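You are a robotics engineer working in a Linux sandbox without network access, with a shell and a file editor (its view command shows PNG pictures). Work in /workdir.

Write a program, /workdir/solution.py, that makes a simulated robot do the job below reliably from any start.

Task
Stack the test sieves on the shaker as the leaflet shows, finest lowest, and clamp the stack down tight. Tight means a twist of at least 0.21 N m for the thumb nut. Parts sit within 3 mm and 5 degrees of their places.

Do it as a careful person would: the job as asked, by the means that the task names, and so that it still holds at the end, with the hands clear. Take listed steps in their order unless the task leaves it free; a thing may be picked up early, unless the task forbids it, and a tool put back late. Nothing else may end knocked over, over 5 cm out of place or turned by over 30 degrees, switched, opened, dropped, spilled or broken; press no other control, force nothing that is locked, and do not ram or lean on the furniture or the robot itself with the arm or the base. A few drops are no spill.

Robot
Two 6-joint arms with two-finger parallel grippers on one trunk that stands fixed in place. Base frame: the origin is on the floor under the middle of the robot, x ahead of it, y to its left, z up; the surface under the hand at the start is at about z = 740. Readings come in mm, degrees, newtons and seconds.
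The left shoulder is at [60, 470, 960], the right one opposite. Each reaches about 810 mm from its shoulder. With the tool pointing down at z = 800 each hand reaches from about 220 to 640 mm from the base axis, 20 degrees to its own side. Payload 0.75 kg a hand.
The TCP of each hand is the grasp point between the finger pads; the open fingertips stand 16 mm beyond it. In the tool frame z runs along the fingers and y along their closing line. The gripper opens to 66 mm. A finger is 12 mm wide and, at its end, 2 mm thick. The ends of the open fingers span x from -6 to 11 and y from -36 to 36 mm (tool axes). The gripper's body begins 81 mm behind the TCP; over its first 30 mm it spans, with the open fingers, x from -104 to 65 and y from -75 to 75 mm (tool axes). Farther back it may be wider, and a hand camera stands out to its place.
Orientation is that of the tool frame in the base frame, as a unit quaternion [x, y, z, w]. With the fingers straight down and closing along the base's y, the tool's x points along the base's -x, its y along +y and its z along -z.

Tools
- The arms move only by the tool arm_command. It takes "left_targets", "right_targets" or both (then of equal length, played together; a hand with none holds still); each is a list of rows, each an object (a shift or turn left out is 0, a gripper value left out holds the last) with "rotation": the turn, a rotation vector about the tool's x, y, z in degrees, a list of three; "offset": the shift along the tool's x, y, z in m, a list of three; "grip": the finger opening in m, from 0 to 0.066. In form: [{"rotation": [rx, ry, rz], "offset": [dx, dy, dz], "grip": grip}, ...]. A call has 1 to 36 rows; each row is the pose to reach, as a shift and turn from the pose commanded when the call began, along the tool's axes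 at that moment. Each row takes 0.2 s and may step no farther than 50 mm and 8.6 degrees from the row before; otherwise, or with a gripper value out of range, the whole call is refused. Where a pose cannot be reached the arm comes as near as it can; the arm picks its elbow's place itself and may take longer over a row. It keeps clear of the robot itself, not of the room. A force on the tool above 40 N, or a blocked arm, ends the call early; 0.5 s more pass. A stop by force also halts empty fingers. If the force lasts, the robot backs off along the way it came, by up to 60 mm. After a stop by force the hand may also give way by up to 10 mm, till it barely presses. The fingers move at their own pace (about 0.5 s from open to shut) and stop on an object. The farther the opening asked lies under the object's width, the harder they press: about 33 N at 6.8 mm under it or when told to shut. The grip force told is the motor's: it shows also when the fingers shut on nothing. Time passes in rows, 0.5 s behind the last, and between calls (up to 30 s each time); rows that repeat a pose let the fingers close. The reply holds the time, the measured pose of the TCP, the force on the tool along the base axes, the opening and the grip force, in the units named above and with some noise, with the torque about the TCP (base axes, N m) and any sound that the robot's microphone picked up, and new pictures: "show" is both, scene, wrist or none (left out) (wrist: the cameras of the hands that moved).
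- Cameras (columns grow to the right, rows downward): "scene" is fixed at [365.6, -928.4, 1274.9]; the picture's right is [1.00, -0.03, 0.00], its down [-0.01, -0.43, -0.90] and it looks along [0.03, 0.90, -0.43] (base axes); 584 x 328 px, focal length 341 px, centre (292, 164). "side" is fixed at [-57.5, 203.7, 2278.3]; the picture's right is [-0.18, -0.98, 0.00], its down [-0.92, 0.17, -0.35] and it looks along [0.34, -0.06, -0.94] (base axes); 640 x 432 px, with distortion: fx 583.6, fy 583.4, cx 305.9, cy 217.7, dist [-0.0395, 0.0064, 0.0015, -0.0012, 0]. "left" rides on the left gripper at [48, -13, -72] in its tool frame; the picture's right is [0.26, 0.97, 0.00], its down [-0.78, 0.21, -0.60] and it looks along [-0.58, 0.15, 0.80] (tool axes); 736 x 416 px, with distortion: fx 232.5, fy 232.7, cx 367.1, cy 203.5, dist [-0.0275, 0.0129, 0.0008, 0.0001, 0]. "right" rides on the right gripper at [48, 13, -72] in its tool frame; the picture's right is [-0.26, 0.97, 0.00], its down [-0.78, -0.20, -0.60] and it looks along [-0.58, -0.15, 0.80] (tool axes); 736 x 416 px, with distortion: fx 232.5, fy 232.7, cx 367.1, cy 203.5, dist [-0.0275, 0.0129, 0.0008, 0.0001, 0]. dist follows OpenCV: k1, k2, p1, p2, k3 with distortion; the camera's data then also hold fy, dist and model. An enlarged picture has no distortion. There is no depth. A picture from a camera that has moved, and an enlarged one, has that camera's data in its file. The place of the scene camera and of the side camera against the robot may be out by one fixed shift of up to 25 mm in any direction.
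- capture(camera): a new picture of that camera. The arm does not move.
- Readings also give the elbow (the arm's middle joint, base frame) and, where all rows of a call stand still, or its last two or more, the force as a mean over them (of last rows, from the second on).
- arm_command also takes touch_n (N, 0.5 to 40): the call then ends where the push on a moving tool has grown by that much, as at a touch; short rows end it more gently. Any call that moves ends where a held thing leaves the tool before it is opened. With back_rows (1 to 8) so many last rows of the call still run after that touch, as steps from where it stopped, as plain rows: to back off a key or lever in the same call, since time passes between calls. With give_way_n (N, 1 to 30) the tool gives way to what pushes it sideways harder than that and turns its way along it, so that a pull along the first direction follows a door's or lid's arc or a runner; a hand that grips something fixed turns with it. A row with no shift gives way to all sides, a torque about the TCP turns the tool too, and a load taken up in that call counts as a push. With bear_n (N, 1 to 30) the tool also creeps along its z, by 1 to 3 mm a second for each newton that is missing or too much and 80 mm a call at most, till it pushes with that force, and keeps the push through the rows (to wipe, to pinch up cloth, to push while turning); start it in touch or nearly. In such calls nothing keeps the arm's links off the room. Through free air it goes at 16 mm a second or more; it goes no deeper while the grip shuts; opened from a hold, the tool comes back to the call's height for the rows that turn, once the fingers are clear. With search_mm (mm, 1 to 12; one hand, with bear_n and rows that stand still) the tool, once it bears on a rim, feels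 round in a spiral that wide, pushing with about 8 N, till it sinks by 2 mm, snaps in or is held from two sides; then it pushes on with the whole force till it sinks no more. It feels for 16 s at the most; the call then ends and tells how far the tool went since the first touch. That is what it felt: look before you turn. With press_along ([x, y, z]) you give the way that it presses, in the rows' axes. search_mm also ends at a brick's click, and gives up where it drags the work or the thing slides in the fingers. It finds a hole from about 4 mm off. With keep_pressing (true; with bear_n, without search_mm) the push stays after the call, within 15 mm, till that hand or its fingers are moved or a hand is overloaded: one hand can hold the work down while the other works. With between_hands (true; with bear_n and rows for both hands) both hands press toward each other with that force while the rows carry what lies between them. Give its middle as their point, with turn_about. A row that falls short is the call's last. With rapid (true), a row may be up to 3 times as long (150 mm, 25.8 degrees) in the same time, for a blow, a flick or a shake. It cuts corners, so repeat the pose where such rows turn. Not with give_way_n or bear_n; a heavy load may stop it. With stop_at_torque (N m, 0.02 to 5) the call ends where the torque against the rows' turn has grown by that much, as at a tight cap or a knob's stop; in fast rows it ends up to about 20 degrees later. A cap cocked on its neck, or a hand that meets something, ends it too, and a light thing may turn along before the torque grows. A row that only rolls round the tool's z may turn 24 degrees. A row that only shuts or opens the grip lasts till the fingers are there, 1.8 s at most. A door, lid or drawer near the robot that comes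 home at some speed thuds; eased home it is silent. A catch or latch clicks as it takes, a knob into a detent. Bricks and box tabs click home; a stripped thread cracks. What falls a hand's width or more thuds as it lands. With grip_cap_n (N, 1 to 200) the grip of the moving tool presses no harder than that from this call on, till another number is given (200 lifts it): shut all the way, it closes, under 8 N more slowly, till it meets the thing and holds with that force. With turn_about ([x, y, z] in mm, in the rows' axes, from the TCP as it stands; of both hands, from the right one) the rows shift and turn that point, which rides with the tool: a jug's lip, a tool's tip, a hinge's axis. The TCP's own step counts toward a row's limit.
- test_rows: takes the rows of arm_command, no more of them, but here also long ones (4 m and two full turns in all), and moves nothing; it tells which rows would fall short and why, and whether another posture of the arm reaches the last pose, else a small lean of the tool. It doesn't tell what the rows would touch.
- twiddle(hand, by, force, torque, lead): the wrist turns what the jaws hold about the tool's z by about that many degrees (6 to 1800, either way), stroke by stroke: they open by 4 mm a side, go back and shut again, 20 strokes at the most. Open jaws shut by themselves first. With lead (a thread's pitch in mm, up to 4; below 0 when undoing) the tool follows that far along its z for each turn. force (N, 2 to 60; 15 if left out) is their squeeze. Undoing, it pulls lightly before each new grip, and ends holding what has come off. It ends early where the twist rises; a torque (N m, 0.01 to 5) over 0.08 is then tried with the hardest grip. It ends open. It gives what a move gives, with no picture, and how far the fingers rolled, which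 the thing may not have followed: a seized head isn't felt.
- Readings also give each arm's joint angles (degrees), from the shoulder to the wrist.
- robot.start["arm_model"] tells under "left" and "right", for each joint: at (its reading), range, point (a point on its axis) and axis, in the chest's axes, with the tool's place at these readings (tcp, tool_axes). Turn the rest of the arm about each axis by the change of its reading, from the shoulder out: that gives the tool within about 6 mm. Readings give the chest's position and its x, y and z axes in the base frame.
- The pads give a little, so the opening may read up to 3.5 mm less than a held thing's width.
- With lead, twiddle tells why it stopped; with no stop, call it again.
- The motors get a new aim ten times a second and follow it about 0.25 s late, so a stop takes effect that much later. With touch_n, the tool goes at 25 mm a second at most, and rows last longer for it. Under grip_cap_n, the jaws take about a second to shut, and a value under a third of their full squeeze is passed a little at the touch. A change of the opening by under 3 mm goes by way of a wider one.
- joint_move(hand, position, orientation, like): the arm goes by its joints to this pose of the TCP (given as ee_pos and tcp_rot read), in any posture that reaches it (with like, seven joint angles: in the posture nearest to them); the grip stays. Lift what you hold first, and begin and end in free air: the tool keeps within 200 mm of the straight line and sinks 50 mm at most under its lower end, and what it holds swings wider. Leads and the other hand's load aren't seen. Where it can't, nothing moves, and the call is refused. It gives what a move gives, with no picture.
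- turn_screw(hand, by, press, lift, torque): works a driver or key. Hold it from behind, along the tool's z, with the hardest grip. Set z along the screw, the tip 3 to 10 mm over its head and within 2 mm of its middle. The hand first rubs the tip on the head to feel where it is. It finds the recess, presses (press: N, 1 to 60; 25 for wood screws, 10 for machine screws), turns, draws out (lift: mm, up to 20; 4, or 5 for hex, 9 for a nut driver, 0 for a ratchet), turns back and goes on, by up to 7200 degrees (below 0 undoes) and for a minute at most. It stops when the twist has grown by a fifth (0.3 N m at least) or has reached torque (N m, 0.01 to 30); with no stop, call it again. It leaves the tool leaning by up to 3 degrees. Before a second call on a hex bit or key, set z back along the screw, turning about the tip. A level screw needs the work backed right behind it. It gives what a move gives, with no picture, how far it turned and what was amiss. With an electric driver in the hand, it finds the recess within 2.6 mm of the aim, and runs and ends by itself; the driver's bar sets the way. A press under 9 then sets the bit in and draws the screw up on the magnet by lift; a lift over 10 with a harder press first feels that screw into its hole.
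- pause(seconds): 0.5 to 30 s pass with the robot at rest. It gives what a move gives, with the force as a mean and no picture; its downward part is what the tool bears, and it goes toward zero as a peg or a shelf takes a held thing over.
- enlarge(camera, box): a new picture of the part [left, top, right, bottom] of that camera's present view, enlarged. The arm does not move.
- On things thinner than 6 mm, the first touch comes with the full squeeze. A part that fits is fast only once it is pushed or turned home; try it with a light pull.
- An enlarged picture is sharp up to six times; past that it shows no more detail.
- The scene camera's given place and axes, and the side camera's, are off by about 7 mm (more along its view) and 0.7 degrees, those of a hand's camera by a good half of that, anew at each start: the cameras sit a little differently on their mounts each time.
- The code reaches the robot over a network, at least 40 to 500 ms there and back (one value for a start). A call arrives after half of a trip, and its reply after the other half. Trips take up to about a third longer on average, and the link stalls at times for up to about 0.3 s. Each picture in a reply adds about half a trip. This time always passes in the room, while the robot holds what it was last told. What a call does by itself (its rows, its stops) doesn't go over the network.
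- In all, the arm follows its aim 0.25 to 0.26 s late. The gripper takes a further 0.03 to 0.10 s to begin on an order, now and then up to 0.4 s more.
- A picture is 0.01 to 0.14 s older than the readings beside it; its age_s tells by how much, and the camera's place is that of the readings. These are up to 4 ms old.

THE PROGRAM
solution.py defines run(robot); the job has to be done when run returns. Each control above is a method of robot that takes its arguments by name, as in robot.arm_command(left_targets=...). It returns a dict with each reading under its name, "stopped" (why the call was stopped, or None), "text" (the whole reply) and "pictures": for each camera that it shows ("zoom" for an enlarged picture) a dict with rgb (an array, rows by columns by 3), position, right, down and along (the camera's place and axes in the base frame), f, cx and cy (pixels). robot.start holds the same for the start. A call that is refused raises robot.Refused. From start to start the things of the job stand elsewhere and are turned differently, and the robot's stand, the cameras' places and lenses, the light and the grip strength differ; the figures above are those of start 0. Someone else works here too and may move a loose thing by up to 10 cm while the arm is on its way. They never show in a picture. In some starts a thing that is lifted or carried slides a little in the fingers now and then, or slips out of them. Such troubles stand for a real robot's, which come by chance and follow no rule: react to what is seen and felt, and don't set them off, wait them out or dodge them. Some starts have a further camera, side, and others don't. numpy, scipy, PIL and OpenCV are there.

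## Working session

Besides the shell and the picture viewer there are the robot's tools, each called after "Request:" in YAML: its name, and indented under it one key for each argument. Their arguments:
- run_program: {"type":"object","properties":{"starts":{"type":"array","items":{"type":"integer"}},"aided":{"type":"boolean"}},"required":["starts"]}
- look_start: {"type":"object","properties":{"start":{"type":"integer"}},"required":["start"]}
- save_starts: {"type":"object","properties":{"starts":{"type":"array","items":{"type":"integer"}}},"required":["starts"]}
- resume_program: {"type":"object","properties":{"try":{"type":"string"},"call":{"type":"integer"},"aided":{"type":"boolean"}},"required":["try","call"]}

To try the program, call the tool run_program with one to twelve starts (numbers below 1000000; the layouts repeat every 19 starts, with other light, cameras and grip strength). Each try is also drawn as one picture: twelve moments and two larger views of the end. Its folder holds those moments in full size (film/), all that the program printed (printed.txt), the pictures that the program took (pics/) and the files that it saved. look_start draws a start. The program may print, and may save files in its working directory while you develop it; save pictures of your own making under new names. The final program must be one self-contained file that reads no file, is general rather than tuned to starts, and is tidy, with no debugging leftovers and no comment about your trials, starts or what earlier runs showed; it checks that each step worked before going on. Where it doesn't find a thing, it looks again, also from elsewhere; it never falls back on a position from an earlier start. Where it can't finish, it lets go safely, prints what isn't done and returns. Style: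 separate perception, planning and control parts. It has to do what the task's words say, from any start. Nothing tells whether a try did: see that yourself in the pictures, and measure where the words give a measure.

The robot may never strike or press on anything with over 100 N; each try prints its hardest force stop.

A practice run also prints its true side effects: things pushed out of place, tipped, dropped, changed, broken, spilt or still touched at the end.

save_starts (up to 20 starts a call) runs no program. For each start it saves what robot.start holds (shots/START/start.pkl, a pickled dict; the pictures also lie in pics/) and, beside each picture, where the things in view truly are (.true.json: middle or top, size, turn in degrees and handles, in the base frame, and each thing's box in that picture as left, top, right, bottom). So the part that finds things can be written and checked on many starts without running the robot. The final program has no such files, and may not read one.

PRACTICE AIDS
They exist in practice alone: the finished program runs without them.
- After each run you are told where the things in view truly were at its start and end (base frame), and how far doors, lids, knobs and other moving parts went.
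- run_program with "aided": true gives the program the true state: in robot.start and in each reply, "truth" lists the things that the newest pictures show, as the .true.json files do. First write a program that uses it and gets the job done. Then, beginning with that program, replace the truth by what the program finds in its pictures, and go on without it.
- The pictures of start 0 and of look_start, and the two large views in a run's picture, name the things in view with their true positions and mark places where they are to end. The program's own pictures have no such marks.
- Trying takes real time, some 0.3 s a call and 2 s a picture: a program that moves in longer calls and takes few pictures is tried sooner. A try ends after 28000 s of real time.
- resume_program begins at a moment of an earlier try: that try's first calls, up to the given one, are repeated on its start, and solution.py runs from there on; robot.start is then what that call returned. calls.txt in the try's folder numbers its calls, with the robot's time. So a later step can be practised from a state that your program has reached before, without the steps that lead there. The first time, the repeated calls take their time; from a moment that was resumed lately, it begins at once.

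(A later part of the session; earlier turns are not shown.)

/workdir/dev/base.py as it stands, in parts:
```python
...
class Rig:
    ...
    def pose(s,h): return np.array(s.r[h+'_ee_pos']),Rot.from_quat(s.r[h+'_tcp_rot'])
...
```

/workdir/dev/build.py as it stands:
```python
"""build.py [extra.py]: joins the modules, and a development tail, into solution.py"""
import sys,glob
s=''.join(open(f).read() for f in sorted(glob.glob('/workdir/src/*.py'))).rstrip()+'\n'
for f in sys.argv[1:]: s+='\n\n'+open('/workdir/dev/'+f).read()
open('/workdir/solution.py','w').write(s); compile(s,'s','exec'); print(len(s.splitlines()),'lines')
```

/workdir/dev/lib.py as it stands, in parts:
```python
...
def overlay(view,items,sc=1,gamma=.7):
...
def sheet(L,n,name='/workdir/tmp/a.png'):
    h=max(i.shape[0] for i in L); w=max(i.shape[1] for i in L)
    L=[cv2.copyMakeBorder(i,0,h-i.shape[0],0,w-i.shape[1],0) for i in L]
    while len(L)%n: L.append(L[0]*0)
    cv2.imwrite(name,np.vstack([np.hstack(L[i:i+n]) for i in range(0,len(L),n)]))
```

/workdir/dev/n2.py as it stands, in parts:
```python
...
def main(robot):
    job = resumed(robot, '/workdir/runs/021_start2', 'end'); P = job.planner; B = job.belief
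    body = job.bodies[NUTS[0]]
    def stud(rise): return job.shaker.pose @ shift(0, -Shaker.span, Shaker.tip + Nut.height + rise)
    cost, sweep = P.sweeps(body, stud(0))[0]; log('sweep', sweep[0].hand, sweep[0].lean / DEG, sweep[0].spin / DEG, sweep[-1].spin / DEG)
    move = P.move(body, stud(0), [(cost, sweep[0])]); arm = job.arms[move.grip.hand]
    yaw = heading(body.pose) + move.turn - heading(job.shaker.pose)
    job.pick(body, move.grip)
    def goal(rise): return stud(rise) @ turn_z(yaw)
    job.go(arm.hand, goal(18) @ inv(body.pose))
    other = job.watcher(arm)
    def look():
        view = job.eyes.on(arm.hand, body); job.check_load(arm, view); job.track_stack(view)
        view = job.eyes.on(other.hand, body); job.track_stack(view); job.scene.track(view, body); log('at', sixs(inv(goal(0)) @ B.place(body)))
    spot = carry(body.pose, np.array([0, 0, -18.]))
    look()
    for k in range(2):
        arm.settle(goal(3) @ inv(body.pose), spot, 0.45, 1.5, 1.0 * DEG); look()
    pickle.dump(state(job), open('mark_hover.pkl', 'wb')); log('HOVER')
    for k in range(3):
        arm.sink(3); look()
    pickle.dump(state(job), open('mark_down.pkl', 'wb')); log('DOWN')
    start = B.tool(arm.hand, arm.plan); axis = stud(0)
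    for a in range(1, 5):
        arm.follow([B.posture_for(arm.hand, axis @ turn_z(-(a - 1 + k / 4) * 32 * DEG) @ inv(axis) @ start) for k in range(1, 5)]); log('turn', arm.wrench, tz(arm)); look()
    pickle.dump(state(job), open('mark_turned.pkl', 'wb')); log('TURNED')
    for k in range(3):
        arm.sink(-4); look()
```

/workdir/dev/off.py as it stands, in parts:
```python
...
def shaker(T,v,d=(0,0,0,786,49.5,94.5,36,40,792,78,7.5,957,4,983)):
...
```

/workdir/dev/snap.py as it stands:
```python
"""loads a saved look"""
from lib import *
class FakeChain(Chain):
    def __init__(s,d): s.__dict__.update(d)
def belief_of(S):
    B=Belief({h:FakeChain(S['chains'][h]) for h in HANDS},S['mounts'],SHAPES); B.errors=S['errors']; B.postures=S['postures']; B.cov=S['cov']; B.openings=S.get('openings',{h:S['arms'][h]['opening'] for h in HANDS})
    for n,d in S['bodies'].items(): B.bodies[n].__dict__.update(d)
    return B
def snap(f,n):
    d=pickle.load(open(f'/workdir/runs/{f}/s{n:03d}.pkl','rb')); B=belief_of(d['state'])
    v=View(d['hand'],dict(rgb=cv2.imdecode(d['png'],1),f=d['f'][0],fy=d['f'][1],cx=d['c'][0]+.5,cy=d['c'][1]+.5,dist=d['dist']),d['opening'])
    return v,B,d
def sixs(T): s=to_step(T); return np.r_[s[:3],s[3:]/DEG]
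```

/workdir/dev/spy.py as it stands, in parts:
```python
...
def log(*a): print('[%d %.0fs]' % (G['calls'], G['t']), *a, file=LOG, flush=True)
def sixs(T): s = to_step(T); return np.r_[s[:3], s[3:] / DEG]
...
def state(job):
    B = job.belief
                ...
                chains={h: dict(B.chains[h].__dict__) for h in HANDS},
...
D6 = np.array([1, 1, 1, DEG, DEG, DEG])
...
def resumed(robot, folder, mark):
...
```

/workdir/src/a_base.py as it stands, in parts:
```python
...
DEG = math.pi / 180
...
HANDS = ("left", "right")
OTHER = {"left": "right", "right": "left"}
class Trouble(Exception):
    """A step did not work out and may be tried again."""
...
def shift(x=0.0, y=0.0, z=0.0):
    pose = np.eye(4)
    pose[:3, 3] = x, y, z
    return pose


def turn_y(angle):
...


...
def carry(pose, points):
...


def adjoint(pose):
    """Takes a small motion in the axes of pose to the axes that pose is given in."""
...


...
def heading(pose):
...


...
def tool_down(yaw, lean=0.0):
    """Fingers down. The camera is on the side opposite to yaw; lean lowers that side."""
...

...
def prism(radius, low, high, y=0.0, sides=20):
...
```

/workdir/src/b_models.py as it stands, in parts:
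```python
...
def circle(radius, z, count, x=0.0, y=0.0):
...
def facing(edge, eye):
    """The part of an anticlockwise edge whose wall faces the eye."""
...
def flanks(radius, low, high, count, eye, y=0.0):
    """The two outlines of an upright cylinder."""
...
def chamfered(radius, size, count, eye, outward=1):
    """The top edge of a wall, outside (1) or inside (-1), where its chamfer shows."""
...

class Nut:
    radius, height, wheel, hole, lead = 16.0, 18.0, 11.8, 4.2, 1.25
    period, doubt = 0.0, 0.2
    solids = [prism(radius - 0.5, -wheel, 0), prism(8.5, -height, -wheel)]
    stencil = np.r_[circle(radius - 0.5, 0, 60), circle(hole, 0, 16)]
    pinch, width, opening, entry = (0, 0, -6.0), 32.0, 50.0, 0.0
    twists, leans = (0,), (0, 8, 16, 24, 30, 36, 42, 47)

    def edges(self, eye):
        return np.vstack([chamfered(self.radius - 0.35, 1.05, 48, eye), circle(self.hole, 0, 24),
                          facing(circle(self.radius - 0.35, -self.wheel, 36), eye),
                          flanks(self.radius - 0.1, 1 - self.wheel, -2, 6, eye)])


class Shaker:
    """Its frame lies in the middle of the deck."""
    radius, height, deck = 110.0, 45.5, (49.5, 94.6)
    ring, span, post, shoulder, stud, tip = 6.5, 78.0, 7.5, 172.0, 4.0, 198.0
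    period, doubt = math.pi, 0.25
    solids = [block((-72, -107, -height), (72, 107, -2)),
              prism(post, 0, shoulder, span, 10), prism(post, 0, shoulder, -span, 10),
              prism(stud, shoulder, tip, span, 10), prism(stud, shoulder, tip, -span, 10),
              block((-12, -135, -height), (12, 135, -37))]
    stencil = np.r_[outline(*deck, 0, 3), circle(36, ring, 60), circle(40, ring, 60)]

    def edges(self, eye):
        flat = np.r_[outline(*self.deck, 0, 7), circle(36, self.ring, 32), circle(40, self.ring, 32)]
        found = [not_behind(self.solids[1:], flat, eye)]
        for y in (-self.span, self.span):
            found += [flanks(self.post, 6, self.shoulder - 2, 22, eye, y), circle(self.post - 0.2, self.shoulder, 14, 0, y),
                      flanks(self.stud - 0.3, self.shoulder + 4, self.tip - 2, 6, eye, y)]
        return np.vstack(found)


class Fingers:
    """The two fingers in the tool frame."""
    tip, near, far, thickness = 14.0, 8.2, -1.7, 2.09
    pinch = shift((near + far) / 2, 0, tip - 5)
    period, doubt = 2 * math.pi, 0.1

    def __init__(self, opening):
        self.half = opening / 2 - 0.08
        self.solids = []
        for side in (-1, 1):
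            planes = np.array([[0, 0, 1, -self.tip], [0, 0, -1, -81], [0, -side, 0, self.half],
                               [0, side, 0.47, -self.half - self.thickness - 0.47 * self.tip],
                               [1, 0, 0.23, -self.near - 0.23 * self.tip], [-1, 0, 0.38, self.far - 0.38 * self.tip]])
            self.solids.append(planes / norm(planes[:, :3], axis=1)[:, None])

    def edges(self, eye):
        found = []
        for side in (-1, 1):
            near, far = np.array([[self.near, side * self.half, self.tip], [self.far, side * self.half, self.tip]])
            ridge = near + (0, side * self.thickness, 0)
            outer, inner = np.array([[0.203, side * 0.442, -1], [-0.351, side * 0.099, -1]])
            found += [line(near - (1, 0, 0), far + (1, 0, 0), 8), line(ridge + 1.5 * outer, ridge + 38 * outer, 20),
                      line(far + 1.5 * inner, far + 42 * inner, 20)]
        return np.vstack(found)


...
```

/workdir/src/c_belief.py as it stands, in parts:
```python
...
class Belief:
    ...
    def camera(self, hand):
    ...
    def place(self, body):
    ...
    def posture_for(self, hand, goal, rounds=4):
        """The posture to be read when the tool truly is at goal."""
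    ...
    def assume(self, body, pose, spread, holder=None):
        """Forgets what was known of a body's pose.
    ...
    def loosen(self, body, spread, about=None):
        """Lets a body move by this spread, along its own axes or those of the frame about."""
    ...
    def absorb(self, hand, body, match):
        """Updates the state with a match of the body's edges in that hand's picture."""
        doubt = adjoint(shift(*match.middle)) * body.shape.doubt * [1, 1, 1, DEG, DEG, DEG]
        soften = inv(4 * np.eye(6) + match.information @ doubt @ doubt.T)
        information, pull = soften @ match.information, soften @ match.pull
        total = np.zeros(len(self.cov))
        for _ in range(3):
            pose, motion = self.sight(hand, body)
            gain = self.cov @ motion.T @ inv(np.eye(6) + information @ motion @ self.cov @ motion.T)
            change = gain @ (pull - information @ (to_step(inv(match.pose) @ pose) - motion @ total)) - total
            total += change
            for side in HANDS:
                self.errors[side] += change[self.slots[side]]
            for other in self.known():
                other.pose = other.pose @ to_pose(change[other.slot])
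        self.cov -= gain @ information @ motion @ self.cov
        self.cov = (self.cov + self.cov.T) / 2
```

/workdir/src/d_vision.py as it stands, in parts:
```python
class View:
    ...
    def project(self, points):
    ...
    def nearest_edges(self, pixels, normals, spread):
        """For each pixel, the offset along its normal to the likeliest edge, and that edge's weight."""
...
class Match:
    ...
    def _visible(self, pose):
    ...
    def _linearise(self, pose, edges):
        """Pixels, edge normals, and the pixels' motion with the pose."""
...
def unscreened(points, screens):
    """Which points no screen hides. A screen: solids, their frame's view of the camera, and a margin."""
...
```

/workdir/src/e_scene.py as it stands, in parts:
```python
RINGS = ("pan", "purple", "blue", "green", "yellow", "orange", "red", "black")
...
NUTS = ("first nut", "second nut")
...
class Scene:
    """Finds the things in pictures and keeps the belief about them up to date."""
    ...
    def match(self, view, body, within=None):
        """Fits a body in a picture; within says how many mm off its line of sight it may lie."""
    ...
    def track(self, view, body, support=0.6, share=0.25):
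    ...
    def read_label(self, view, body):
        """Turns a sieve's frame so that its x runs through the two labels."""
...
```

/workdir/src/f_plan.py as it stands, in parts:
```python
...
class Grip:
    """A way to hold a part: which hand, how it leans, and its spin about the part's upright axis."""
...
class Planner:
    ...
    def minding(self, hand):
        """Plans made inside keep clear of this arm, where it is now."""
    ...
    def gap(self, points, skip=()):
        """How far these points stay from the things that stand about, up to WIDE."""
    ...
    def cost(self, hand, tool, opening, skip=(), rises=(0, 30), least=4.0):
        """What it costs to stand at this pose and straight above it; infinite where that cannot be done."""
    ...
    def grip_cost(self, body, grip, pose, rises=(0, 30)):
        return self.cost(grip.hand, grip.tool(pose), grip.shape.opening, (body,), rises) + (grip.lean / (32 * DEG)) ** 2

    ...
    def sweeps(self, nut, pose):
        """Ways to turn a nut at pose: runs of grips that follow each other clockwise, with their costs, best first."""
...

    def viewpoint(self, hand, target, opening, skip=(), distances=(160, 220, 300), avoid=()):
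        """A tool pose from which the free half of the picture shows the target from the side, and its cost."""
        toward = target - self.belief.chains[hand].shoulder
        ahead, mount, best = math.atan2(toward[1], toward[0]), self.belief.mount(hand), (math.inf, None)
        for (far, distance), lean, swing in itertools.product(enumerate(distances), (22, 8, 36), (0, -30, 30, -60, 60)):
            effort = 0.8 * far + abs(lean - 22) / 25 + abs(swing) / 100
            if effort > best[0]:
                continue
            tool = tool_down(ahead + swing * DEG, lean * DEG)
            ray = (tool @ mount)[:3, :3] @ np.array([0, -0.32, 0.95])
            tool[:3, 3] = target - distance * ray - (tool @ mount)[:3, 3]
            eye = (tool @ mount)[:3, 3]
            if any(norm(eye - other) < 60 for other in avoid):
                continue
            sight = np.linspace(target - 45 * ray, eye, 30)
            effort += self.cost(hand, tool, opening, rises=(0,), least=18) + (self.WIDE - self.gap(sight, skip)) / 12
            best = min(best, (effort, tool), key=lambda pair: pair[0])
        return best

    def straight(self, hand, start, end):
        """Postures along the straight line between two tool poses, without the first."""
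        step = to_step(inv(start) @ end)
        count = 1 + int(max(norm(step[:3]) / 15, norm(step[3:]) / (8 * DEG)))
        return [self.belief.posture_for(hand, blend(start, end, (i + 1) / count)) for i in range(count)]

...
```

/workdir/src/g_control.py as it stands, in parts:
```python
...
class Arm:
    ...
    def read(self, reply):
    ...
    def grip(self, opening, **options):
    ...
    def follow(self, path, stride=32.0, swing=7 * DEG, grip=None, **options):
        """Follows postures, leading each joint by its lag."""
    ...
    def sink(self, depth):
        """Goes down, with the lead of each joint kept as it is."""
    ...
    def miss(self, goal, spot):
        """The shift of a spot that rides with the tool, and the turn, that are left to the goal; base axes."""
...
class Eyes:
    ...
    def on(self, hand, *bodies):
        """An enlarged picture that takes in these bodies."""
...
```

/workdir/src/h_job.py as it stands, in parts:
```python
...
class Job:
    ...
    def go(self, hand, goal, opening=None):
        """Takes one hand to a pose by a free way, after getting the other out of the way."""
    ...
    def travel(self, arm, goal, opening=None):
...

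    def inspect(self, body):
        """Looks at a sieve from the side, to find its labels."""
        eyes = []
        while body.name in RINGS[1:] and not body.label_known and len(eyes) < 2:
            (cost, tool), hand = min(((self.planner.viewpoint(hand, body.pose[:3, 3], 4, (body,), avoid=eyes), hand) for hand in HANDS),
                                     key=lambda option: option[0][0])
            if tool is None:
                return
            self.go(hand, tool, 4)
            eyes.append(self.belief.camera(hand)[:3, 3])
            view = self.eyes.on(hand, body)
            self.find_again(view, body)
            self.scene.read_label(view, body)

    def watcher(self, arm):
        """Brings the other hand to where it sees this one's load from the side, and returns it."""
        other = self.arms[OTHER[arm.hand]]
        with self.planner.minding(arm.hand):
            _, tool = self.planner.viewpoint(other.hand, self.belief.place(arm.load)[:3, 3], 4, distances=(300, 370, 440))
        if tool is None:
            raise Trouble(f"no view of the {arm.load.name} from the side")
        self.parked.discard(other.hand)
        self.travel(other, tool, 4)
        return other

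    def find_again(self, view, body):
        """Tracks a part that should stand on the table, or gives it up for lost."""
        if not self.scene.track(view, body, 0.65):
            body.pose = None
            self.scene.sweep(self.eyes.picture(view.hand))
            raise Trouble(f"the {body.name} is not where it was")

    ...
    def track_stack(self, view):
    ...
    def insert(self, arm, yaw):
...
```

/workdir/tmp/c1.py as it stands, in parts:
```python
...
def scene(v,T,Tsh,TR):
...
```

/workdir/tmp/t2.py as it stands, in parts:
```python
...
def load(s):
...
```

View /workdir/tmp/a.png

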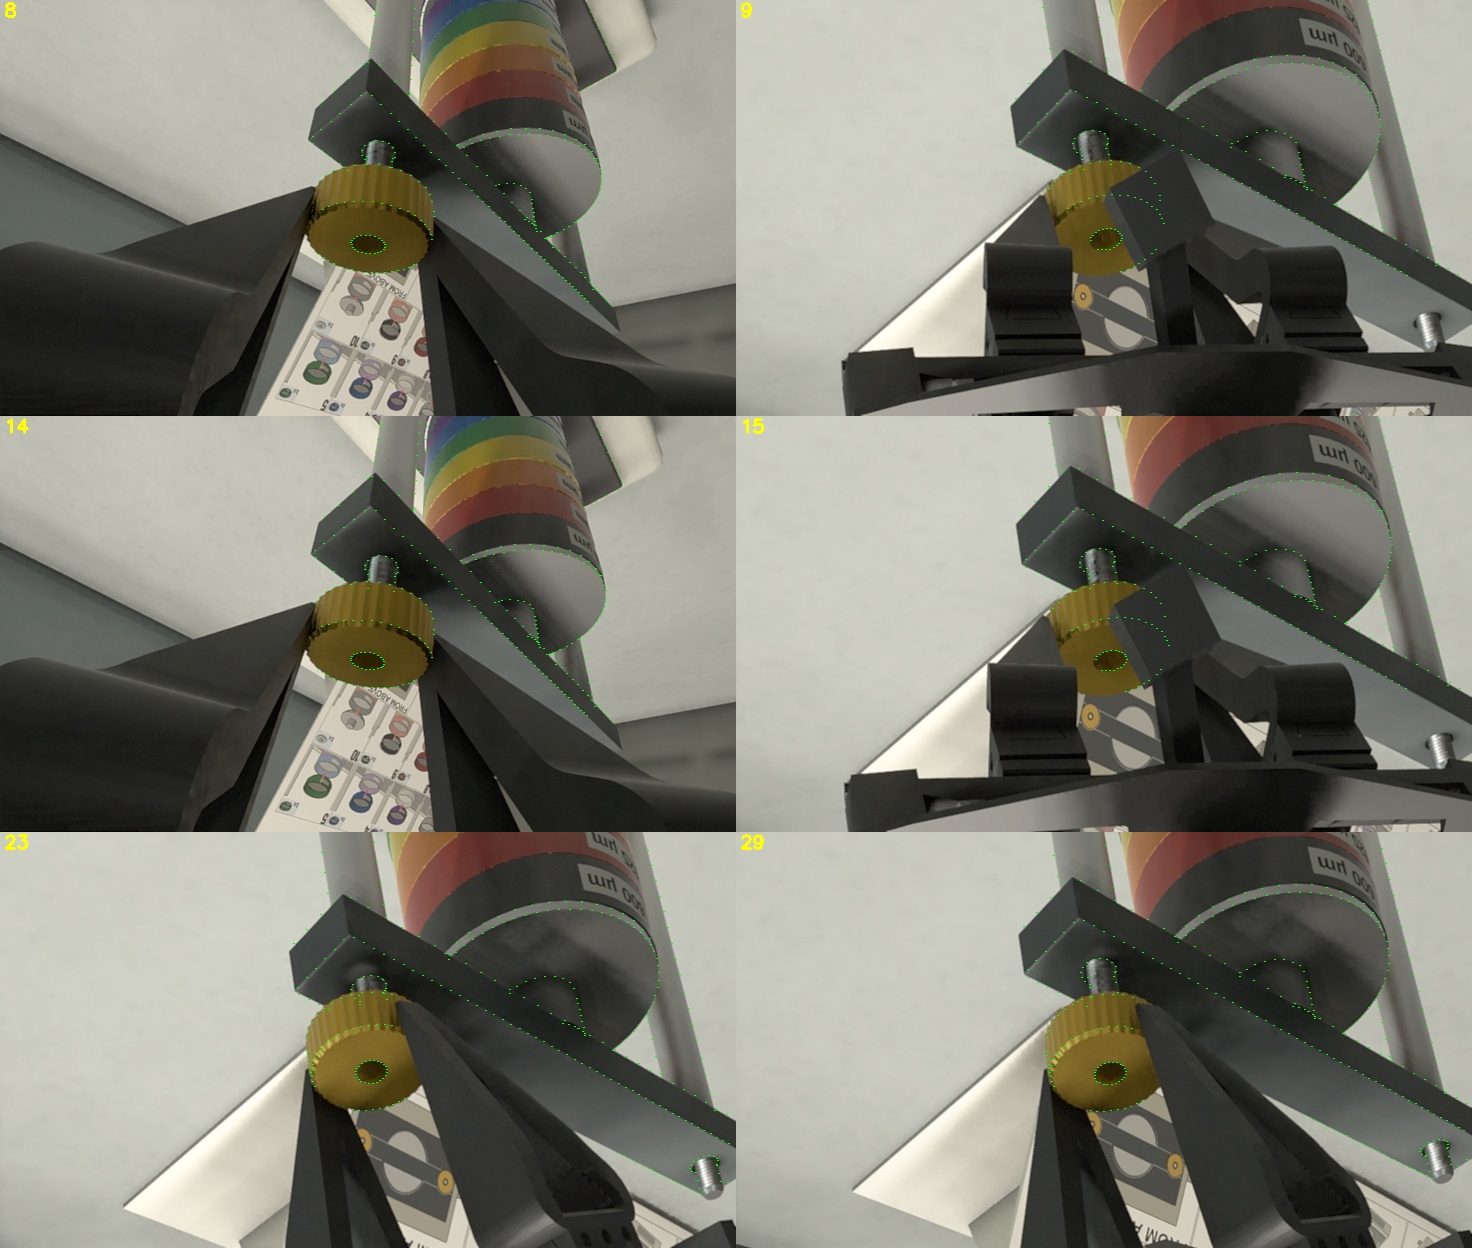

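```bash
cd /workdir; cat > dev/ed.py <<'E'
def sub(p,a,b):
    p='/workdir/src/'+p if '/' not in p else '/workdir/'+p; s=open(p).read(); assert a in s,(p,a); open(p,'w').write(s.replace(a,b))
def cut(p,a,b,new):
    p='/workdir/src/'+p if '/' not in p else '/workdir/'+p; s=open(p).read(); i=s.index(a); j=s.index(b,i+1) if b else len(s); open(p,'w').write(s[:i]+new+s[j:])
E
python - <<'E'
import sys; sys.path.insert(0,'/workdir/dev')
from ed import *
cut('f_plan.py','    def viewpoint(self','    def straight(self','''    def viewpoint(self, hand, target, opening, slant, distances, dislike):
        """A tool pose for a look at the target, and its cost.

        The line of sight slants by this angle from the fingers; dislike gives a cost for the eye's place.
        """
        toward = target - self.belief.chains[hand].shoulder
        ahead, mount, best = math.atan2(toward[1], toward[0]), self.belief.mount(hand), (math.inf, None)
        for (far, distance), lean, swing in itertools.product(enumerate(distances), (22, 8, 36), (0, -30, 30, -60, 60)):
            tool = tool_down(ahead + swing * DEG, lean * DEG)
            ray = (tool @ turn_y(-slant))[:3, 2]
            eye = target - distance * ray
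            effort = 0.8 * far + abs(lean - 22) / 25 + abs(swing) / 100 + dislike(eye)
            if effort < best[0]:
                tool[:3, 3] = eye - (tool @ mount)[:3, 3]
                effort += self.cost(hand, tool, opening, rises=(0,), least=18)
                effort += (self.WIDE - self.gap(np.linspace(target - 60 * ray, eye, 30))) / 12
                best = min(best, (effort, tool), key=lambda pair: pair[0])
        return best

''')
cut('h_job.py','    def inspect(self','    def find_again(self','''    def inspect(self, body):
        """Looks at a sieve from the side, to find its labels."""
        eyes = []
        while body.name in RINGS[1:] and not body.label_known and len(eyes) < 2:
            options = {hand: self.planner.viewpoint(hand, body.pose[:3, 3], 4, 18 * DEG, (160, 220, 300),
                                                    lambda eye: sum(9 for other in eyes if norm(eye - other) < 60))
                       for hand in HANDS}
            hand = min(HANDS, key=lambda hand: options[hand][0])
            if options[hand][1] is None:
                return
            self.go(hand, options[hand][1], 4)
            eyes.append(self.belief.camera(hand)[:3, 3])
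            view = self.eyes.on(hand, body)
            self.find_again(view, body)
            self.scene.read_label(view, body)

    def watcher(self, arm):
        """Brings the other hand to where it sees this one's load across this one's view, and returns it."""
        other, target = self.arms[OTHER[arm.hand]], self.belief.place(arm.load)[:3, 3]
        along = arm.tool()[:2, 0] / norm(arm.tool()[:2, 0])
        with self.planner.minding(arm.hand):
            _, tool = self.planner.viewpoint(other.hand, target, 66, 55 * DEG, (260, 330, 400),
                                             lambda eye: 3 * ((eye - target)[:2] @ along / norm(eye - target)) ** 2)
        if tool is None:
            raise Trouble(f"no view of the {arm.load.name} from the side")
        self.parked.discard(other.hand)
        self.travel(other, tool, 66)
        return other

''')
sub('c_belief.py','''        doubt = adjoint(shift(*match.middle)) * body.shape.doubt * [1, 1, 1, DEG, DEG, DEG]
''','''        by_size = np.r_[(inv(match.pose)[:3, 3] - match.middle) / body.shape.radius, 0, 0, 0]
        doubt = body.shape.doubt * np.c_[adjoint(shift(*match.middle)) * [1, 1, 1, DEG, DEG, DEG], by_size]
''')
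sub('b_models.py','''    period, doubt = 2 * math.pi, 0.1
''','''    radius, period, doubt = 33.0, 2 * math.pi, 0.1
''')
sub('dev/n2.py',"""    for k in range(3):
        arm.sink(3); look()""","""    for k in range(2):
        arm.sink(3.5); look()""")
sub('dev/n2.py',"range(1, 5):\n        arm.follow","range(1, 4):\n        arm.follow")
sub('dev/n2.py',"32 * DEG","42 * DEG")
sub('dev/n2.py',"""    for k in range(3):
        arm.sink(-4); look()""","""    for k in range(2):
        arm.sink(-6); look()""")
E
python dev/build.py spy.py n2.py
```

```text
1725 lines
```

Request:
resume_program:
  try: "021_start2"
  call: 291

```text
start 2: the program ran to its end; ended at 523 s after 50 calls; force stops 0; side effects: sieve nut0 is still touched; picture: runs/024_start2/film.png
truly, at the start (base frame, mm): catch pan middle [529.0, 547.0, 752.0], turned -15.0 degrees; test sieve middle [345.0, 2.0, 752.0], turned -102.0 degrees; test sieve middle [447.0, 427.0, 752.0], turned 150.0 degrees; test sieve middle [556.0, -125.0, 752.0], turned -99.0 degrees; test sieve middle [589.0, 408.0, 752.0], turned 153.0 degrees; test sieve middle [352.0, -109.0, 752.0], turned -99.0 degrees; test sieve middle [405.0, 563.0, 752.0], turned 121.0 degrees; test sieve middle [463.0, -1.0, 752.0], turned 2.0 degrees; sieve cover middle [578.0, 681.0, 753.0], turned 101.0 degrees; clamp yoke middle [413.0, -275.0, 747.0], turned 69.0 degrees; thumb nut middle [315.0, 209.0, 749.0], turned 157.0 degrees; thumb nut middle [307.0, 304.0, 749.0], turned 69.0 degrees
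truly, at the end (base frame, mm): catch pan middle [490.0, 189.0, 798.0], turned -106.0 degrees; test sieve middle [490.0, 189.0, 816.0], turned -89.0 degrees; test sieve middle [490.0, 190.0, 834.0], turned 90.0 degrees; test sieve middle [491.0, 190.0, 852.0], turned -97.0 degrees; test sieve middle [490.0, 191.0, 870.0], turned 92.0 degrees; test sieve middle [491.0, 191.0, 887.0], turned -88.0 degrees; test sieve middle [491.0, 191.0, 905.0], turned 86.0 degrees; test sieve middle [491.0, 191.0, 923.0], turned 94.0 degrees; sieve cover middle [491.0, 191.0, 943.0], turned 41.0 degrees; clamp yoke middle [491.0, 190.0, 965.0], turned 90.0 degrees; thumb nut middle [490.0, 112.0, 988.0], turned 42.0 degrees; thumb nut middle [307.0, 304.0, 749.0], turned 69.0 degrees
```

```bash
cd /workdir; cut -c1-160 runs/024_start2/log.txt | grep -v -E "track (cover|black|yoke|shaker) OK"
```

```text
[291 0s] sweep left 24.0 29.999999999999996 -110.0
[291 0s] MOVE first nut  left twist 0 lean 24 spin 15 turn 15 cost 4.9 None 0.1s
[291 0s]  pick first nut left
[293 465s]   look 1 left [181.   0. 583. 227.]
[293 465s]     track first nut OK sup 1.00 sh 1.00 sc 0.77 [-2.5  -1.22  1.14 -0.24  0.21 -0.07]
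[295 468s]   dock [ -0.97   0.29 -28.24   0.1    0.15   0.23] -> [-0.57  0.77 -0.64  0.33  0.06 -0.44]
[296 468s]   look 2 left [158.  20. 600. 269.]
[296 468s]     track first nut OK sup 0.99 sh 1.00 sc 0.78 [-1.17 -0.51  0.74 -0.03 -0.03 -0.12]
[297 470s]   sink 17.5 [ 0.11 -1.15  0.36 -0.26  0.16 -0.12] F [ 1.8  -1.4   2.6   0.09 -0.03  0.02] w 50.3
[300 472s]   look 3 left [154.  50. 596. 299.]
[300 472s]     track first nut OK sup 0.97 sh 0.79 sc 0.82 [-0.86 -0.85  0.42 -0.88 -0.35  0.01]
[303 482s]   look 4 left [153.  49. 595. 298.]
[303 482s]     track first nut OK sup 0.99 sh 0.78 sc 0.85 [-0.41 -0.23  0.3  -0.2   0.01  0.  ]
[304 482s]   look 5 right [324. 217. 512. 324.]
[304 482s]     track first nut OK sup 0.96 sh 0.50 sc 0.69 [ 1.47 -0.2  -1.12  0.78 -0.22  0.16]
[304 482s] at [ 1.58 -1.14 16.51  0.49  0.07 -0.29]
[306 486s]   dock [ -1.77   0.52 -13.51  -0.45  -0.2    0.29] -> [ 2.48  1.02  0.26 -0.16 -0.29  0.27]
[308 489s]   dock [ 2.48  1.02  0.26 -0.16 -0.29  0.27] -> [-0.12  0.99  1.04 -0.08  0.12 -0.08]
[310 491s]   dock [-0.12  0.99  1.04 -0.08  0.12 -0.08] -> [-0.41  0.02 -0.77 -0.05 -0.01  0.08]
[311 491s]   look 6 left [153.  49. 595. 299.]
[311 491s]     track first nut OK sup 0.99 sh 0.75 sc 0.77 [-0.78 -0.36  0.57 -0.22  0.06 -0.  ]
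[312 491s]   look 7 right [322. 203. 507. 307.]
[312 491s]     track first nut OK sup 0.94 sh 0.50 sc 0.57 [ 0.66  0.51 -2.29  0.43 -0.37 -0.05]
[312 491s] at [ 1.34 -0.3   1.37  0.27 -0.34 -0.22]
[314 495s]   dock [-1.44 -0.18  1.64 -0.36  0.25  0.22] -> [ 0.34 -0.93 -0.31 -0.67  0.49  0.26]
[316 497s]   dock [ 0.34 -0.93 -0.31 -0.67  0.49  0.26] -> [ 0.53  0.11 -0.92  0.36 -0.19 -0.29]
[318 499s]   dock [ 0.53  0.11 -0.92  0.36 -0.19 -0.29] -> [ 0.41  0.18 -0.14  0.06 -0.19  0.13]
[319 499s]   look 8 left [154.  48. 595. 298.]
[319 499s]     track first nut OK sup 0.99 sh 0.79 sc 0.79 [-1.43 -0.76  1.44 -0.46  0.69  0.19]
[320 499s]   look 9 right [323. 202. 510. 308.]
[320 499s]     track first nut OK sup 0.94 sh 0.48 sc 0.71 [ 1.32  0.59 -1.23 -0.05  0.34 -0.04]
[320 499s] at [-0.48 -0.99  3.11 -0.42  0.82 -0.11]
[320 499s] HOVER
[321 502s]   sink 3.5 [ 0.78 -1.34  4.24 -0.48 -0.42 -0.24] F [ 6.   -6.5   5.8   0.09  0.11 -0.06] w 30.9
[322 502s]   look 10 left [153.  49. 595. 298.]
[322 502s]     track first nut OK sup 0.99 sh 0.79 sc 0.79 [-1.79 -0.91  1.23  0.11 -0.88  0.21]
[323 502s]   look 11 right [322. 195. 508. 300.]
[323 502s]     track shaker FAIL sup 0.69 sh 0.06 sc 0.38 [-0.09  0.03 -0.   -0.    0.01 -0.01]
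[323 502s]     track first nut OK sup 0.84 sh 0.43 sc 0.60 [ 1.11  0.2  -0.43  0.03  0.04 -0.  ]
[323 502s] at [-1.17 -0.36 -3.89  0.26  0.09  0.14]
[324 505s]   sink 3.5 [ 0.09 -0.22 -3.31  0.08  0.25 -0.18] F [ 7.7  -9.   10.4   0.08  0.25 -0.06] w 30.9
[325 505s]   look 12 left [153.  49. 595. 298.]
[325 505s]     track first nut OK sup 1.00 sh 0.79 sc 0.79 [-0.77 -0.36  0.57  0.09  0.03  0.04]
[326 505s]   look 13 right [322. 195. 507. 300.]
[326 505s]     track first nut OK sup 0.76 sh 0.46 sc 0.56 [ 0.32 -0.09  0.02  0.08  0.13  0.  ]
[326 505s] at [-1.11 -0.39 -3.89  0.2  -0.05  0.27]
[326 505s] DOWN
[327 508s] turn [ 10.   -11.9    0.9    0.16   0.     0.15] -0.07753615051481465
[328 508s]   look 14 left [153.  49. 595. 299.]
[328 508s]     track first nut OK sup 0.97 sh 0.76 sc 0.78 [-0.84 -0.42  0.45  0.29 -0.45  0.04]
[329 508s]   look 15 right [322. 196. 507. 300.]
[329 508s]     track shaker FAIL sup 0.47 sh 0.06 sc 0.26 [-0.04 -0.    0.    0.    0.    0.02]
[329 508s]     track first nut OK sup 0.95 sh 0.41 sc 0.73 [ 0.74 -0.06 -0.16  0.02 -0.09  0.03]
[329 508s] at [ -1.     0.15  -4.07  -0.03  -0.05 -41.63]
[330 512s] turn [-11.3    8.    -2.7    0.04   0.04   0.13] -0.122968322028359
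[331 512s]   look 16 left [153.  49. 595. 299.]
[331 512s]     track first nut OK sup 0.97 sh 0.75 sc 0.75 [-0.54 -0.24  0.23  0.37 -0.23  0.  ]
[331 512s]     track cover FAIL sup 0.00 sh 0.01 sc -inf [ 0.  0.  0. -0. -0. -0.]
[332 512s]   look 17 right [322. 196. 506. 300.]
[332 512s]     track first nut OK sup 0.85 sh 0.68 sc 0.55 [ 0.88  0.49 -0.79  0.04 -0.37 -0.03]
[332 512s] at [ -0.52   0.4   -4.41  -0.29  -0.53 -83.56]
[333 516s] turn [-16.5   10.5   -4.5    0.16  -0.12   0.18] -0.1251490123663959
[334 516s]   look 18 left [154.  49. 595. 298.]
[334 516s]     track first nut OK sup 1.00 sh 0.76 sc 0.86 [-1.17 -0.7   0.83  0.24  0.86  0.08]
[334 516s]     track shaker FAIL sup 0.00 sh 0.00 sc -inf [ 0. -0.  0. -0. -0.  0.]
[334 516s]     track cover FAIL sup 0.00 sh 0.00 sc -inf [-0.  0.  0.  0. -0.  0.]
[335 516s]   look 19 right [322. 197. 505. 300.]
[335 516s]     track first nut OK sup 0.96 sh 0.79 sc 0.69 [ 0.87  0.63 -1.17  0.18 -2.39 -0.1 ]
[335 516s] at [   0.13    0.16   -4.74   -1.7    -1.16 -125.6 ]
[335 516s] TURNED
[336 519s]   sink -6.0 [ 1.   -0.08  5.91 -0.19 -0.33  0.43] F [-17.4   10.7  -10.9   -0.21  -0.4    0.05] w 30.8
[337 519s]   look 20 left [154.  49. 595. 298.]
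[337 519s]     track first nut OK sup 1.00 sh 0.76 sc 0.84 [-0.91 -0.57  0.76  0.16  1.16  0.08]
[337 519s]     track shaker FAIL sup 0.00 sh 0.00 sc -inf [-0. -0.  0. -0.  0.  0.]
[337 519s]     track cover FAIL sup 0.00 sh 0.00 sc -inf [-0.  0.  0. -0.  0. -0.]
[338 519s]   look 21 right [321. 196. 505. 300.]
[338 519s]     track first nut OK sup 0.89 sh 0.78 sc 0.58 [ 0.16 -0.13  0.09 -0.06  0.66  0.01]
[338 519s] at [  -0.02    0.47   -4.27   -0.32   -0.09 -126.08]
[339 521s]   sink -6.0 [ 0.83 -0.19  6.04 -0.33 -0.48  0.29] F [-17.8   11.4  -14.1   -0.26  -0.48  -0.07] w 30.8
[340 521s]   look 22 left [153.  48. 595. 298.]
[340 521s]     track first nut OK sup 1.00 sh 0.75 sc 0.85 [-0.81 -0.44  0.47  0.6  -0.25  0.05]
[340 521s]     track shaker FAIL sup 0.00 sh 0.00 sc -inf [ 0.  0.  0. -0. -0. -0.]
[340 521s]     track cover FAIL sup 0.00 sh 0.00 sc -inf [-0.  0.  0.  0.  0. -0.]
[341 521s]   look 23 right [321. 196. 505. 300.]
[341 521s]     track shaker FAIL sup 0.43 sh 0.05 sc 0.30 [-0.05  0.    0.   -0.    0.   -0.  ]
[341 521s]     track first nut OK sup 0.89 sh 0.78 sc 0.58 [ 0.05 -0.2   0.13  0.1   0.29 -0.  ]
[341 521s] at [   0.09    0.66   -4.17   -0.13    0.22 -126.65]
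[341 521s] END cpu 7
```

```bash
cd /workdir; python - <<'E'
import sys; sys.path.insert(0,'/workdir/dev')
from snap import *
L=[]
for n in (5,19,4,18):
    v,B,d=snap('024_start2',n); b=B.bodies[NUTS[0]]; m=Scene(B).match(v,b); P=carry(m.pose,m._visible(m.pose)[:,:3])
    im=overlay(v,[(P,(0,255,0))],3,.6); c=(v.project(carry(m.pose,np.array([[0,0,-10.]])))[0]*3).astype(int)
    L.append(im[max(0,c[1]-230):c[1]+230,c[0]-330:c[0]+330])
sheet(L,2)
E
```

```text
(no output)
```

View /workdir/tmp/a.png

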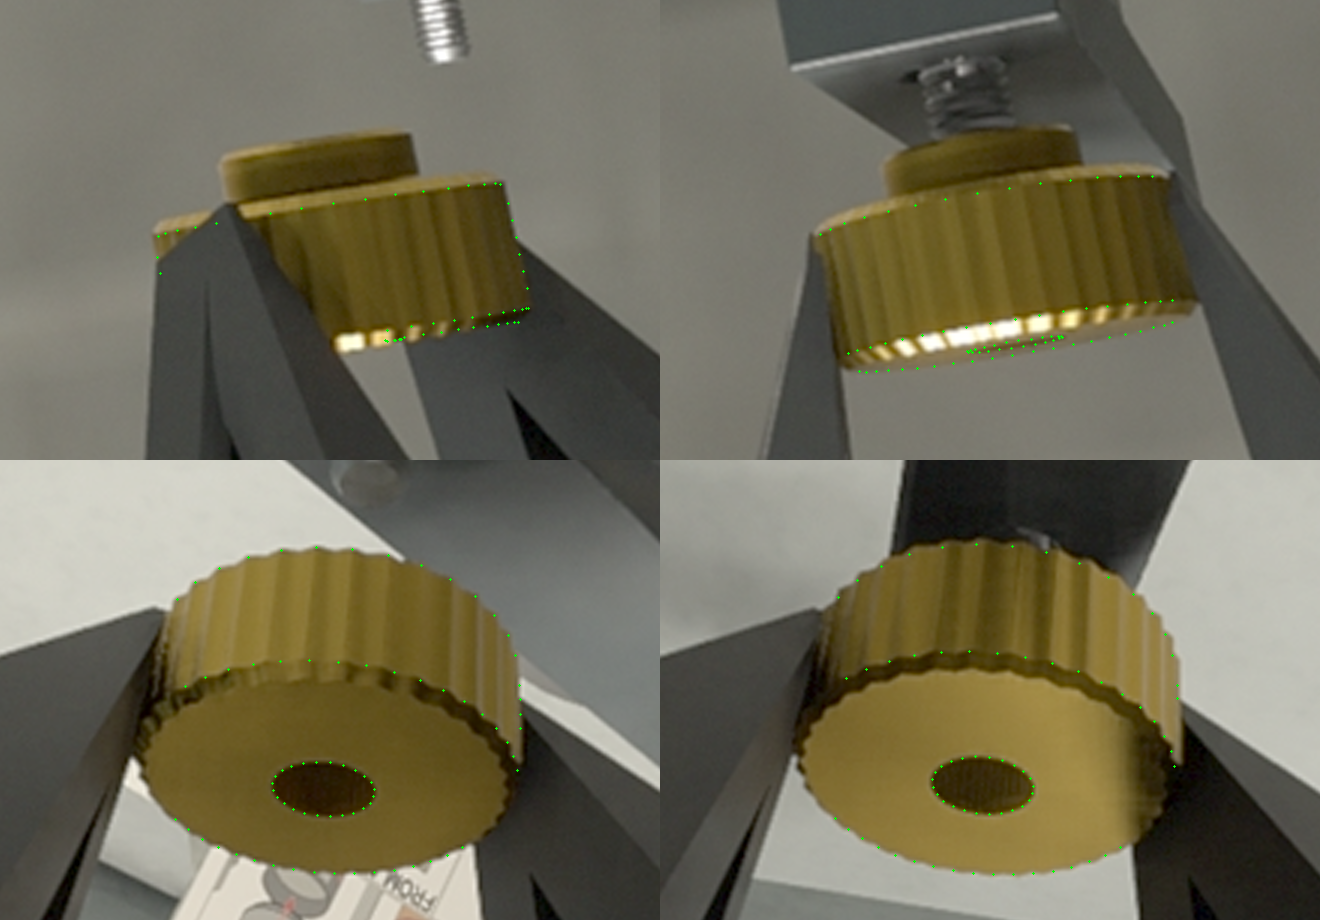

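```bash
cd /workdir; cat > tmp/n3.py <<'E'
import sys; sys.path.insert(0,'/workdir/dev')
from snap import *
from scipy.optimize import least_squares
# groups: (r index, z index) ; params r_mid, z_top_ch, r_top, r_hole, z_wheel, r_flank
def edges(p,eye):
    r,zc,rt,rh,zw,rf=p
    lo,hi=circle(r,zc,72),circle(rt,0,72); n0=circle(15.65,-1.05,72); nn=np.c_[n0[:,:2]/15.65,np.ones(72)]
    m=((eye-n0[:,:3])*nn).sum(1)>0.15*norm(eye); m2=((eye-n0[:,:3])*nn).sum(1)<-0.1*norm(eye)
    fb=circle(15.65,-11.8,72); s=eye-fb[:,:3]; f=s[:,0]*fb[:,4]-s[:,1]*fb[:,3]>.15*norm(s,axis=1)
    return [lo[m&f],hi[m2],circle(rh,0,24) if eye[2]>.3*norm(eye) else lo[:0],circle(r,zw,72)[f],flanks(rf,-10.5,-2,8,eye)]
p0=np.array([15.65,-1.05,14.6,4.2,-11.8,15.9])
for n in range(10,24):
    v,B,d=snap('024_start2',n); S=Scene(B); b=B.bodies[NUTS[0]]
    for k in ('shaker','cover','yoke'): S.track(v,B.bodies[k],.7,.04)
    stud=B.bodies['shaker'].pose@shift(0,-78,216-4.3); true=inv(B.camera(v.hand))@stud
    m=S.match(v,b); rng=norm(true[:3,3]); pose=m.pose.copy(); r0=norm(pose[:3,3])
    B.loosen(b,(6,6,6,3,3,3)); mf=S.match(v,b)
    print(n,v.hand,'range true %.1f free %.1f ratio %.3f'%(rng,norm(mf.pose[:3,3]),rng/norm(mf.pose[:3,3])),'sc %.2f'%mf.score,end=' ')
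    pose=mf.pose.copy(); k=rng/norm(pose[:3,3]); eye=inv(pose)[:3,3]
    for E in edges(p0,eye):
        E=E[unscreened(carry(pose,E[:,:3]),m.screens)]
        if not len(E): print('  -- ',end=''); continue
        px,nr,mo=m._linearise(pose,E); o,w=v.nearest_edges(px,nr,1.5)
        out=E[:,:3]*(1,1,0); out/=norm(out,axis=1)[:,None]; g=np.einsum('ni,nij,nj->n',nr,mo[:,:,:3],out)
        print('%5.2f'%((w*g*o).sum()/((w*g*g).sum()+1e-9)),end='')
    print()
E
python tmp/n3.py
```

```text
10 left range true 96.5 free 93.4 ratio 1.033 sc 0.79 -0.08 0.03 0.01-0.05-0.09
11 right range true 258.6 free 254.5 ratio 1.016 sc 0.51 -1.10-1.15  -- -0.01-0.03
12 left range true 96.4 free 93.5 ratio 1.031 sc 0.81 -0.08 0.03 0.00-0.04-0.08
13 right range true 258.6 free 257.8 ratio 1.003 sc 0.61 -2.86-0.20  -- -0.52 0.09
14 left range true 96.4 free 93.5 ratio 1.030 sc 0.81 -0.08 0.00-0.01-0.00-0.06
15 right range true 258.5 free 255.6 ratio 1.011 sc 0.75  0.02-0.05  -- -0.05 0.01
16 left range true 96.6 free 94.1 ratio 1.027 sc 0.76 -0.01 0.02-0.09 0.04-0.05
17 right range true 258.1 free 258.0 ratio 1.000 sc 0.75 -1.54-1.22  --  0.07 0.00
18 left range true 95.9 free 93.9 ratio 1.021 sc 0.86 -0.05 0.01-0.02 0.03 0.02
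19 right range true 258.1 free 259.4 ratio 0.995 sc 0.76 -3.71-0.74  -- -0.53  -- 
20 left range true 96.0 free 93.9 ratio 1.022 sc 0.86 -0.06 0.00-0.02 0.04 0.02
21 right range true 258.2 free 257.0 ratio 1.005 sc 0.72 -2.57 3.82  --  0.01  -- 
22 left range true 95.8 free 93.9 ratio 1.020 sc 0.86 -0.04 0.01-0.02 0.03 0.03
23 right range true 258.1 free 258.3 ratio 0.999 sc 0.73 -2.90 3.49  -- -0.00  -- 
```

```bash
cd /workdir; python - <<'E'
import sys; sys.path.insert(0,'/workdir/dev')
from ed import *
cut('b_models.py','class Nut:','class Shaker:','''class Nut:
    radius, height, wheel, hole, lead = 16.0, 18.0, 12.0, 4.3, 1.25
    period, doubt = 0.0, 0.2
    solids = [prism(radius, -wheel, 0), prism(8.5, -height, -wheel)]
    stencil = np.r_[circle(radius - 0.5, 0, 60), circle(hole, 0, 16)]
    pinch, width, opening, entry = (0, 0, -6.0), 32.0, 50.0, 4.5
    twists, leans = (0,), (0, 8, 16, 24, 30, 36, 42, 47)

    def edges(self, eye):
        return np.vstack([chamfered(self.radius, 1.05, 48, eye), circle(self.hole, 0, 24),
                          facing(circle(self.radius, -self.wheel, 36), eye),
                          flanks(self.radius + 0.25, 1 - self.wheel, -2, 6, eye)])


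''')
E
cat > dev/n3.py <<'E'
def tz(arm): return arm.wrench[3:] @ arm.tool()[:3, 2]
def main(robot):
    job = resumed(robot, '/workdir/runs/024_start2', 'turned'); P = job.planner; B = job.belief
    nut = job.bodies[NUTS[0]]; arm = job.arms['left']; other = job.arms['right']
    def stud(rise): return job.shaker.pose @ shift(0, -Shaker.span, Shaker.tip + Nut.height + rise)
    cost, sweep = P.sweeps(nut, stud(0))[0]
    sweep = [Grip('left', nut.shape, 0, 24 * DEG, s * DEG) for s in range(30, -111, -10)]
    arm.grip(50); arm.load = None; B.assume(nut, stud(-4.5), (.2, .2, 1, .3, .3, 1)); rise = -4.5
    spot = Fingers.pinch[:3, 3]
    def look():
        B.loosen(nut, (0, 0, 1.5, 0, 0, 0))
        for a in (arm, other):
            view = job.eyes.on(a.hand, nut); job.track_stack(view); job.scene.track(view, nut); log('at', sixs(inv(stud(0)) @ nut.pose))
    def arc(grips): return [B.posture_for('left', g.tool(stud(rise))) for g in grips]
    for k in range(22):
        arm.follow(arc(sweep[-2::-1]), swing=8 * DEG); log('back', arm.miss(sweep[0].tool(stud(rise)), spot) / D6, tz(arm))
        if k % 5 == 0: look()
        arm.grip(0); log('shut', arm.miss(sweep[0].tool(stud(rise)), spot) / D6, arm.opening, arm.wrench)
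        pickle.dump(state(job), open('mark_s%d.pkl' % k, 'wb'))
        try: arm.follow(arc(sweep[1:]), swing=8 * DEG, stop_at_torque=0.3)
        except Trouble as e:
            log('STOP', k, e, arm.wrench, tz(arm), heading(arm.tool()) / DEG); break
        log('turn', k, arm.miss(sweep[-1].tool(stud(rise)), spot) / D6, arm.wrench, tz(arm))
        rise -= 140 / 360 * 1.25
        arm.grip(50)
    look()
E
python dev/build.py spy.py n3.py
```

```text
1722 lines
```

Request:
resume_program:
  try: "024_start2"
  call: 335

```text
start 2: the program ran to its end; ended at 720 s after 68 calls; force stops 0; side effects: sieve nut0 is still touched; picture: runs/025_start2/film.png
truly, at the start (base frame, mm): catch pan middle [529.0, 547.0, 752.0], turned -15.0 degrees; test sieve middle [345.0, 2.0, 752.0], turned -102.0 degrees; test sieve middle [447.0, 427.0, 752.0], turned 150.0 degrees; test sieve middle [556.0, -125.0, 752.0], turned -99.0 degrees; test sieve middle [589.0, 408.0, 752.0], turned 153.0 degrees; test sieve middle [352.0, -109.0, 752.0], turned -99.0 degrees; test sieve middle [405.0, 563.0, 752.0], turned 121.0 degrees; test sieve middle [463.0, -1.0, 752.0], turned 2.0 degrees; sieve cover middle [578.0, 681.0, 753.0], turned 101.0 degrees; clamp yoke middle [413.0, -275.0, 747.0], turned 69.0 degrees; thumb nut middle [315.0, 209.0, 749.0], turned 157.0 degrees; thumb nut middle [307.0, 304.0, 749.0], turned 69.0 degrees
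truly, at the end (base frame, mm): catch pan middle [490.0, 189.0, 798.0], turned -106.0 degrees; test sieve middle [490.0, 189.0, 816.0], turned -89.0 degrees; test sieve middle [490.0, 190.0, 834.0], turned 90.0 degrees; test sieve middle [491.0, 190.0, 852.0], turned -97.0 degrees; test sieve middle [490.0, 191.0, 870.0], turned 92.0 degrees; test sieve middle [491.0, 191.0, 887.0], turned -88.0 degrees; test sieve middle [491.0, 191.0, 905.0], turned 86.0 degrees; test sieve middle [491.0, 191.0, 923.0], turned 94.0 degrees; sieve cover middle [491.0, 191.0, 943.0], turned 41.0 degrees; clamp yoke middle [491.0, 190.0, 965.0], turned 90.0 degrees; thumb nut middle [490.0, 112.0, 981.0], turned 146.0 degrees; thumb nut middle [307.0, 304.0, 749.0], turned 69.0 degrees
```

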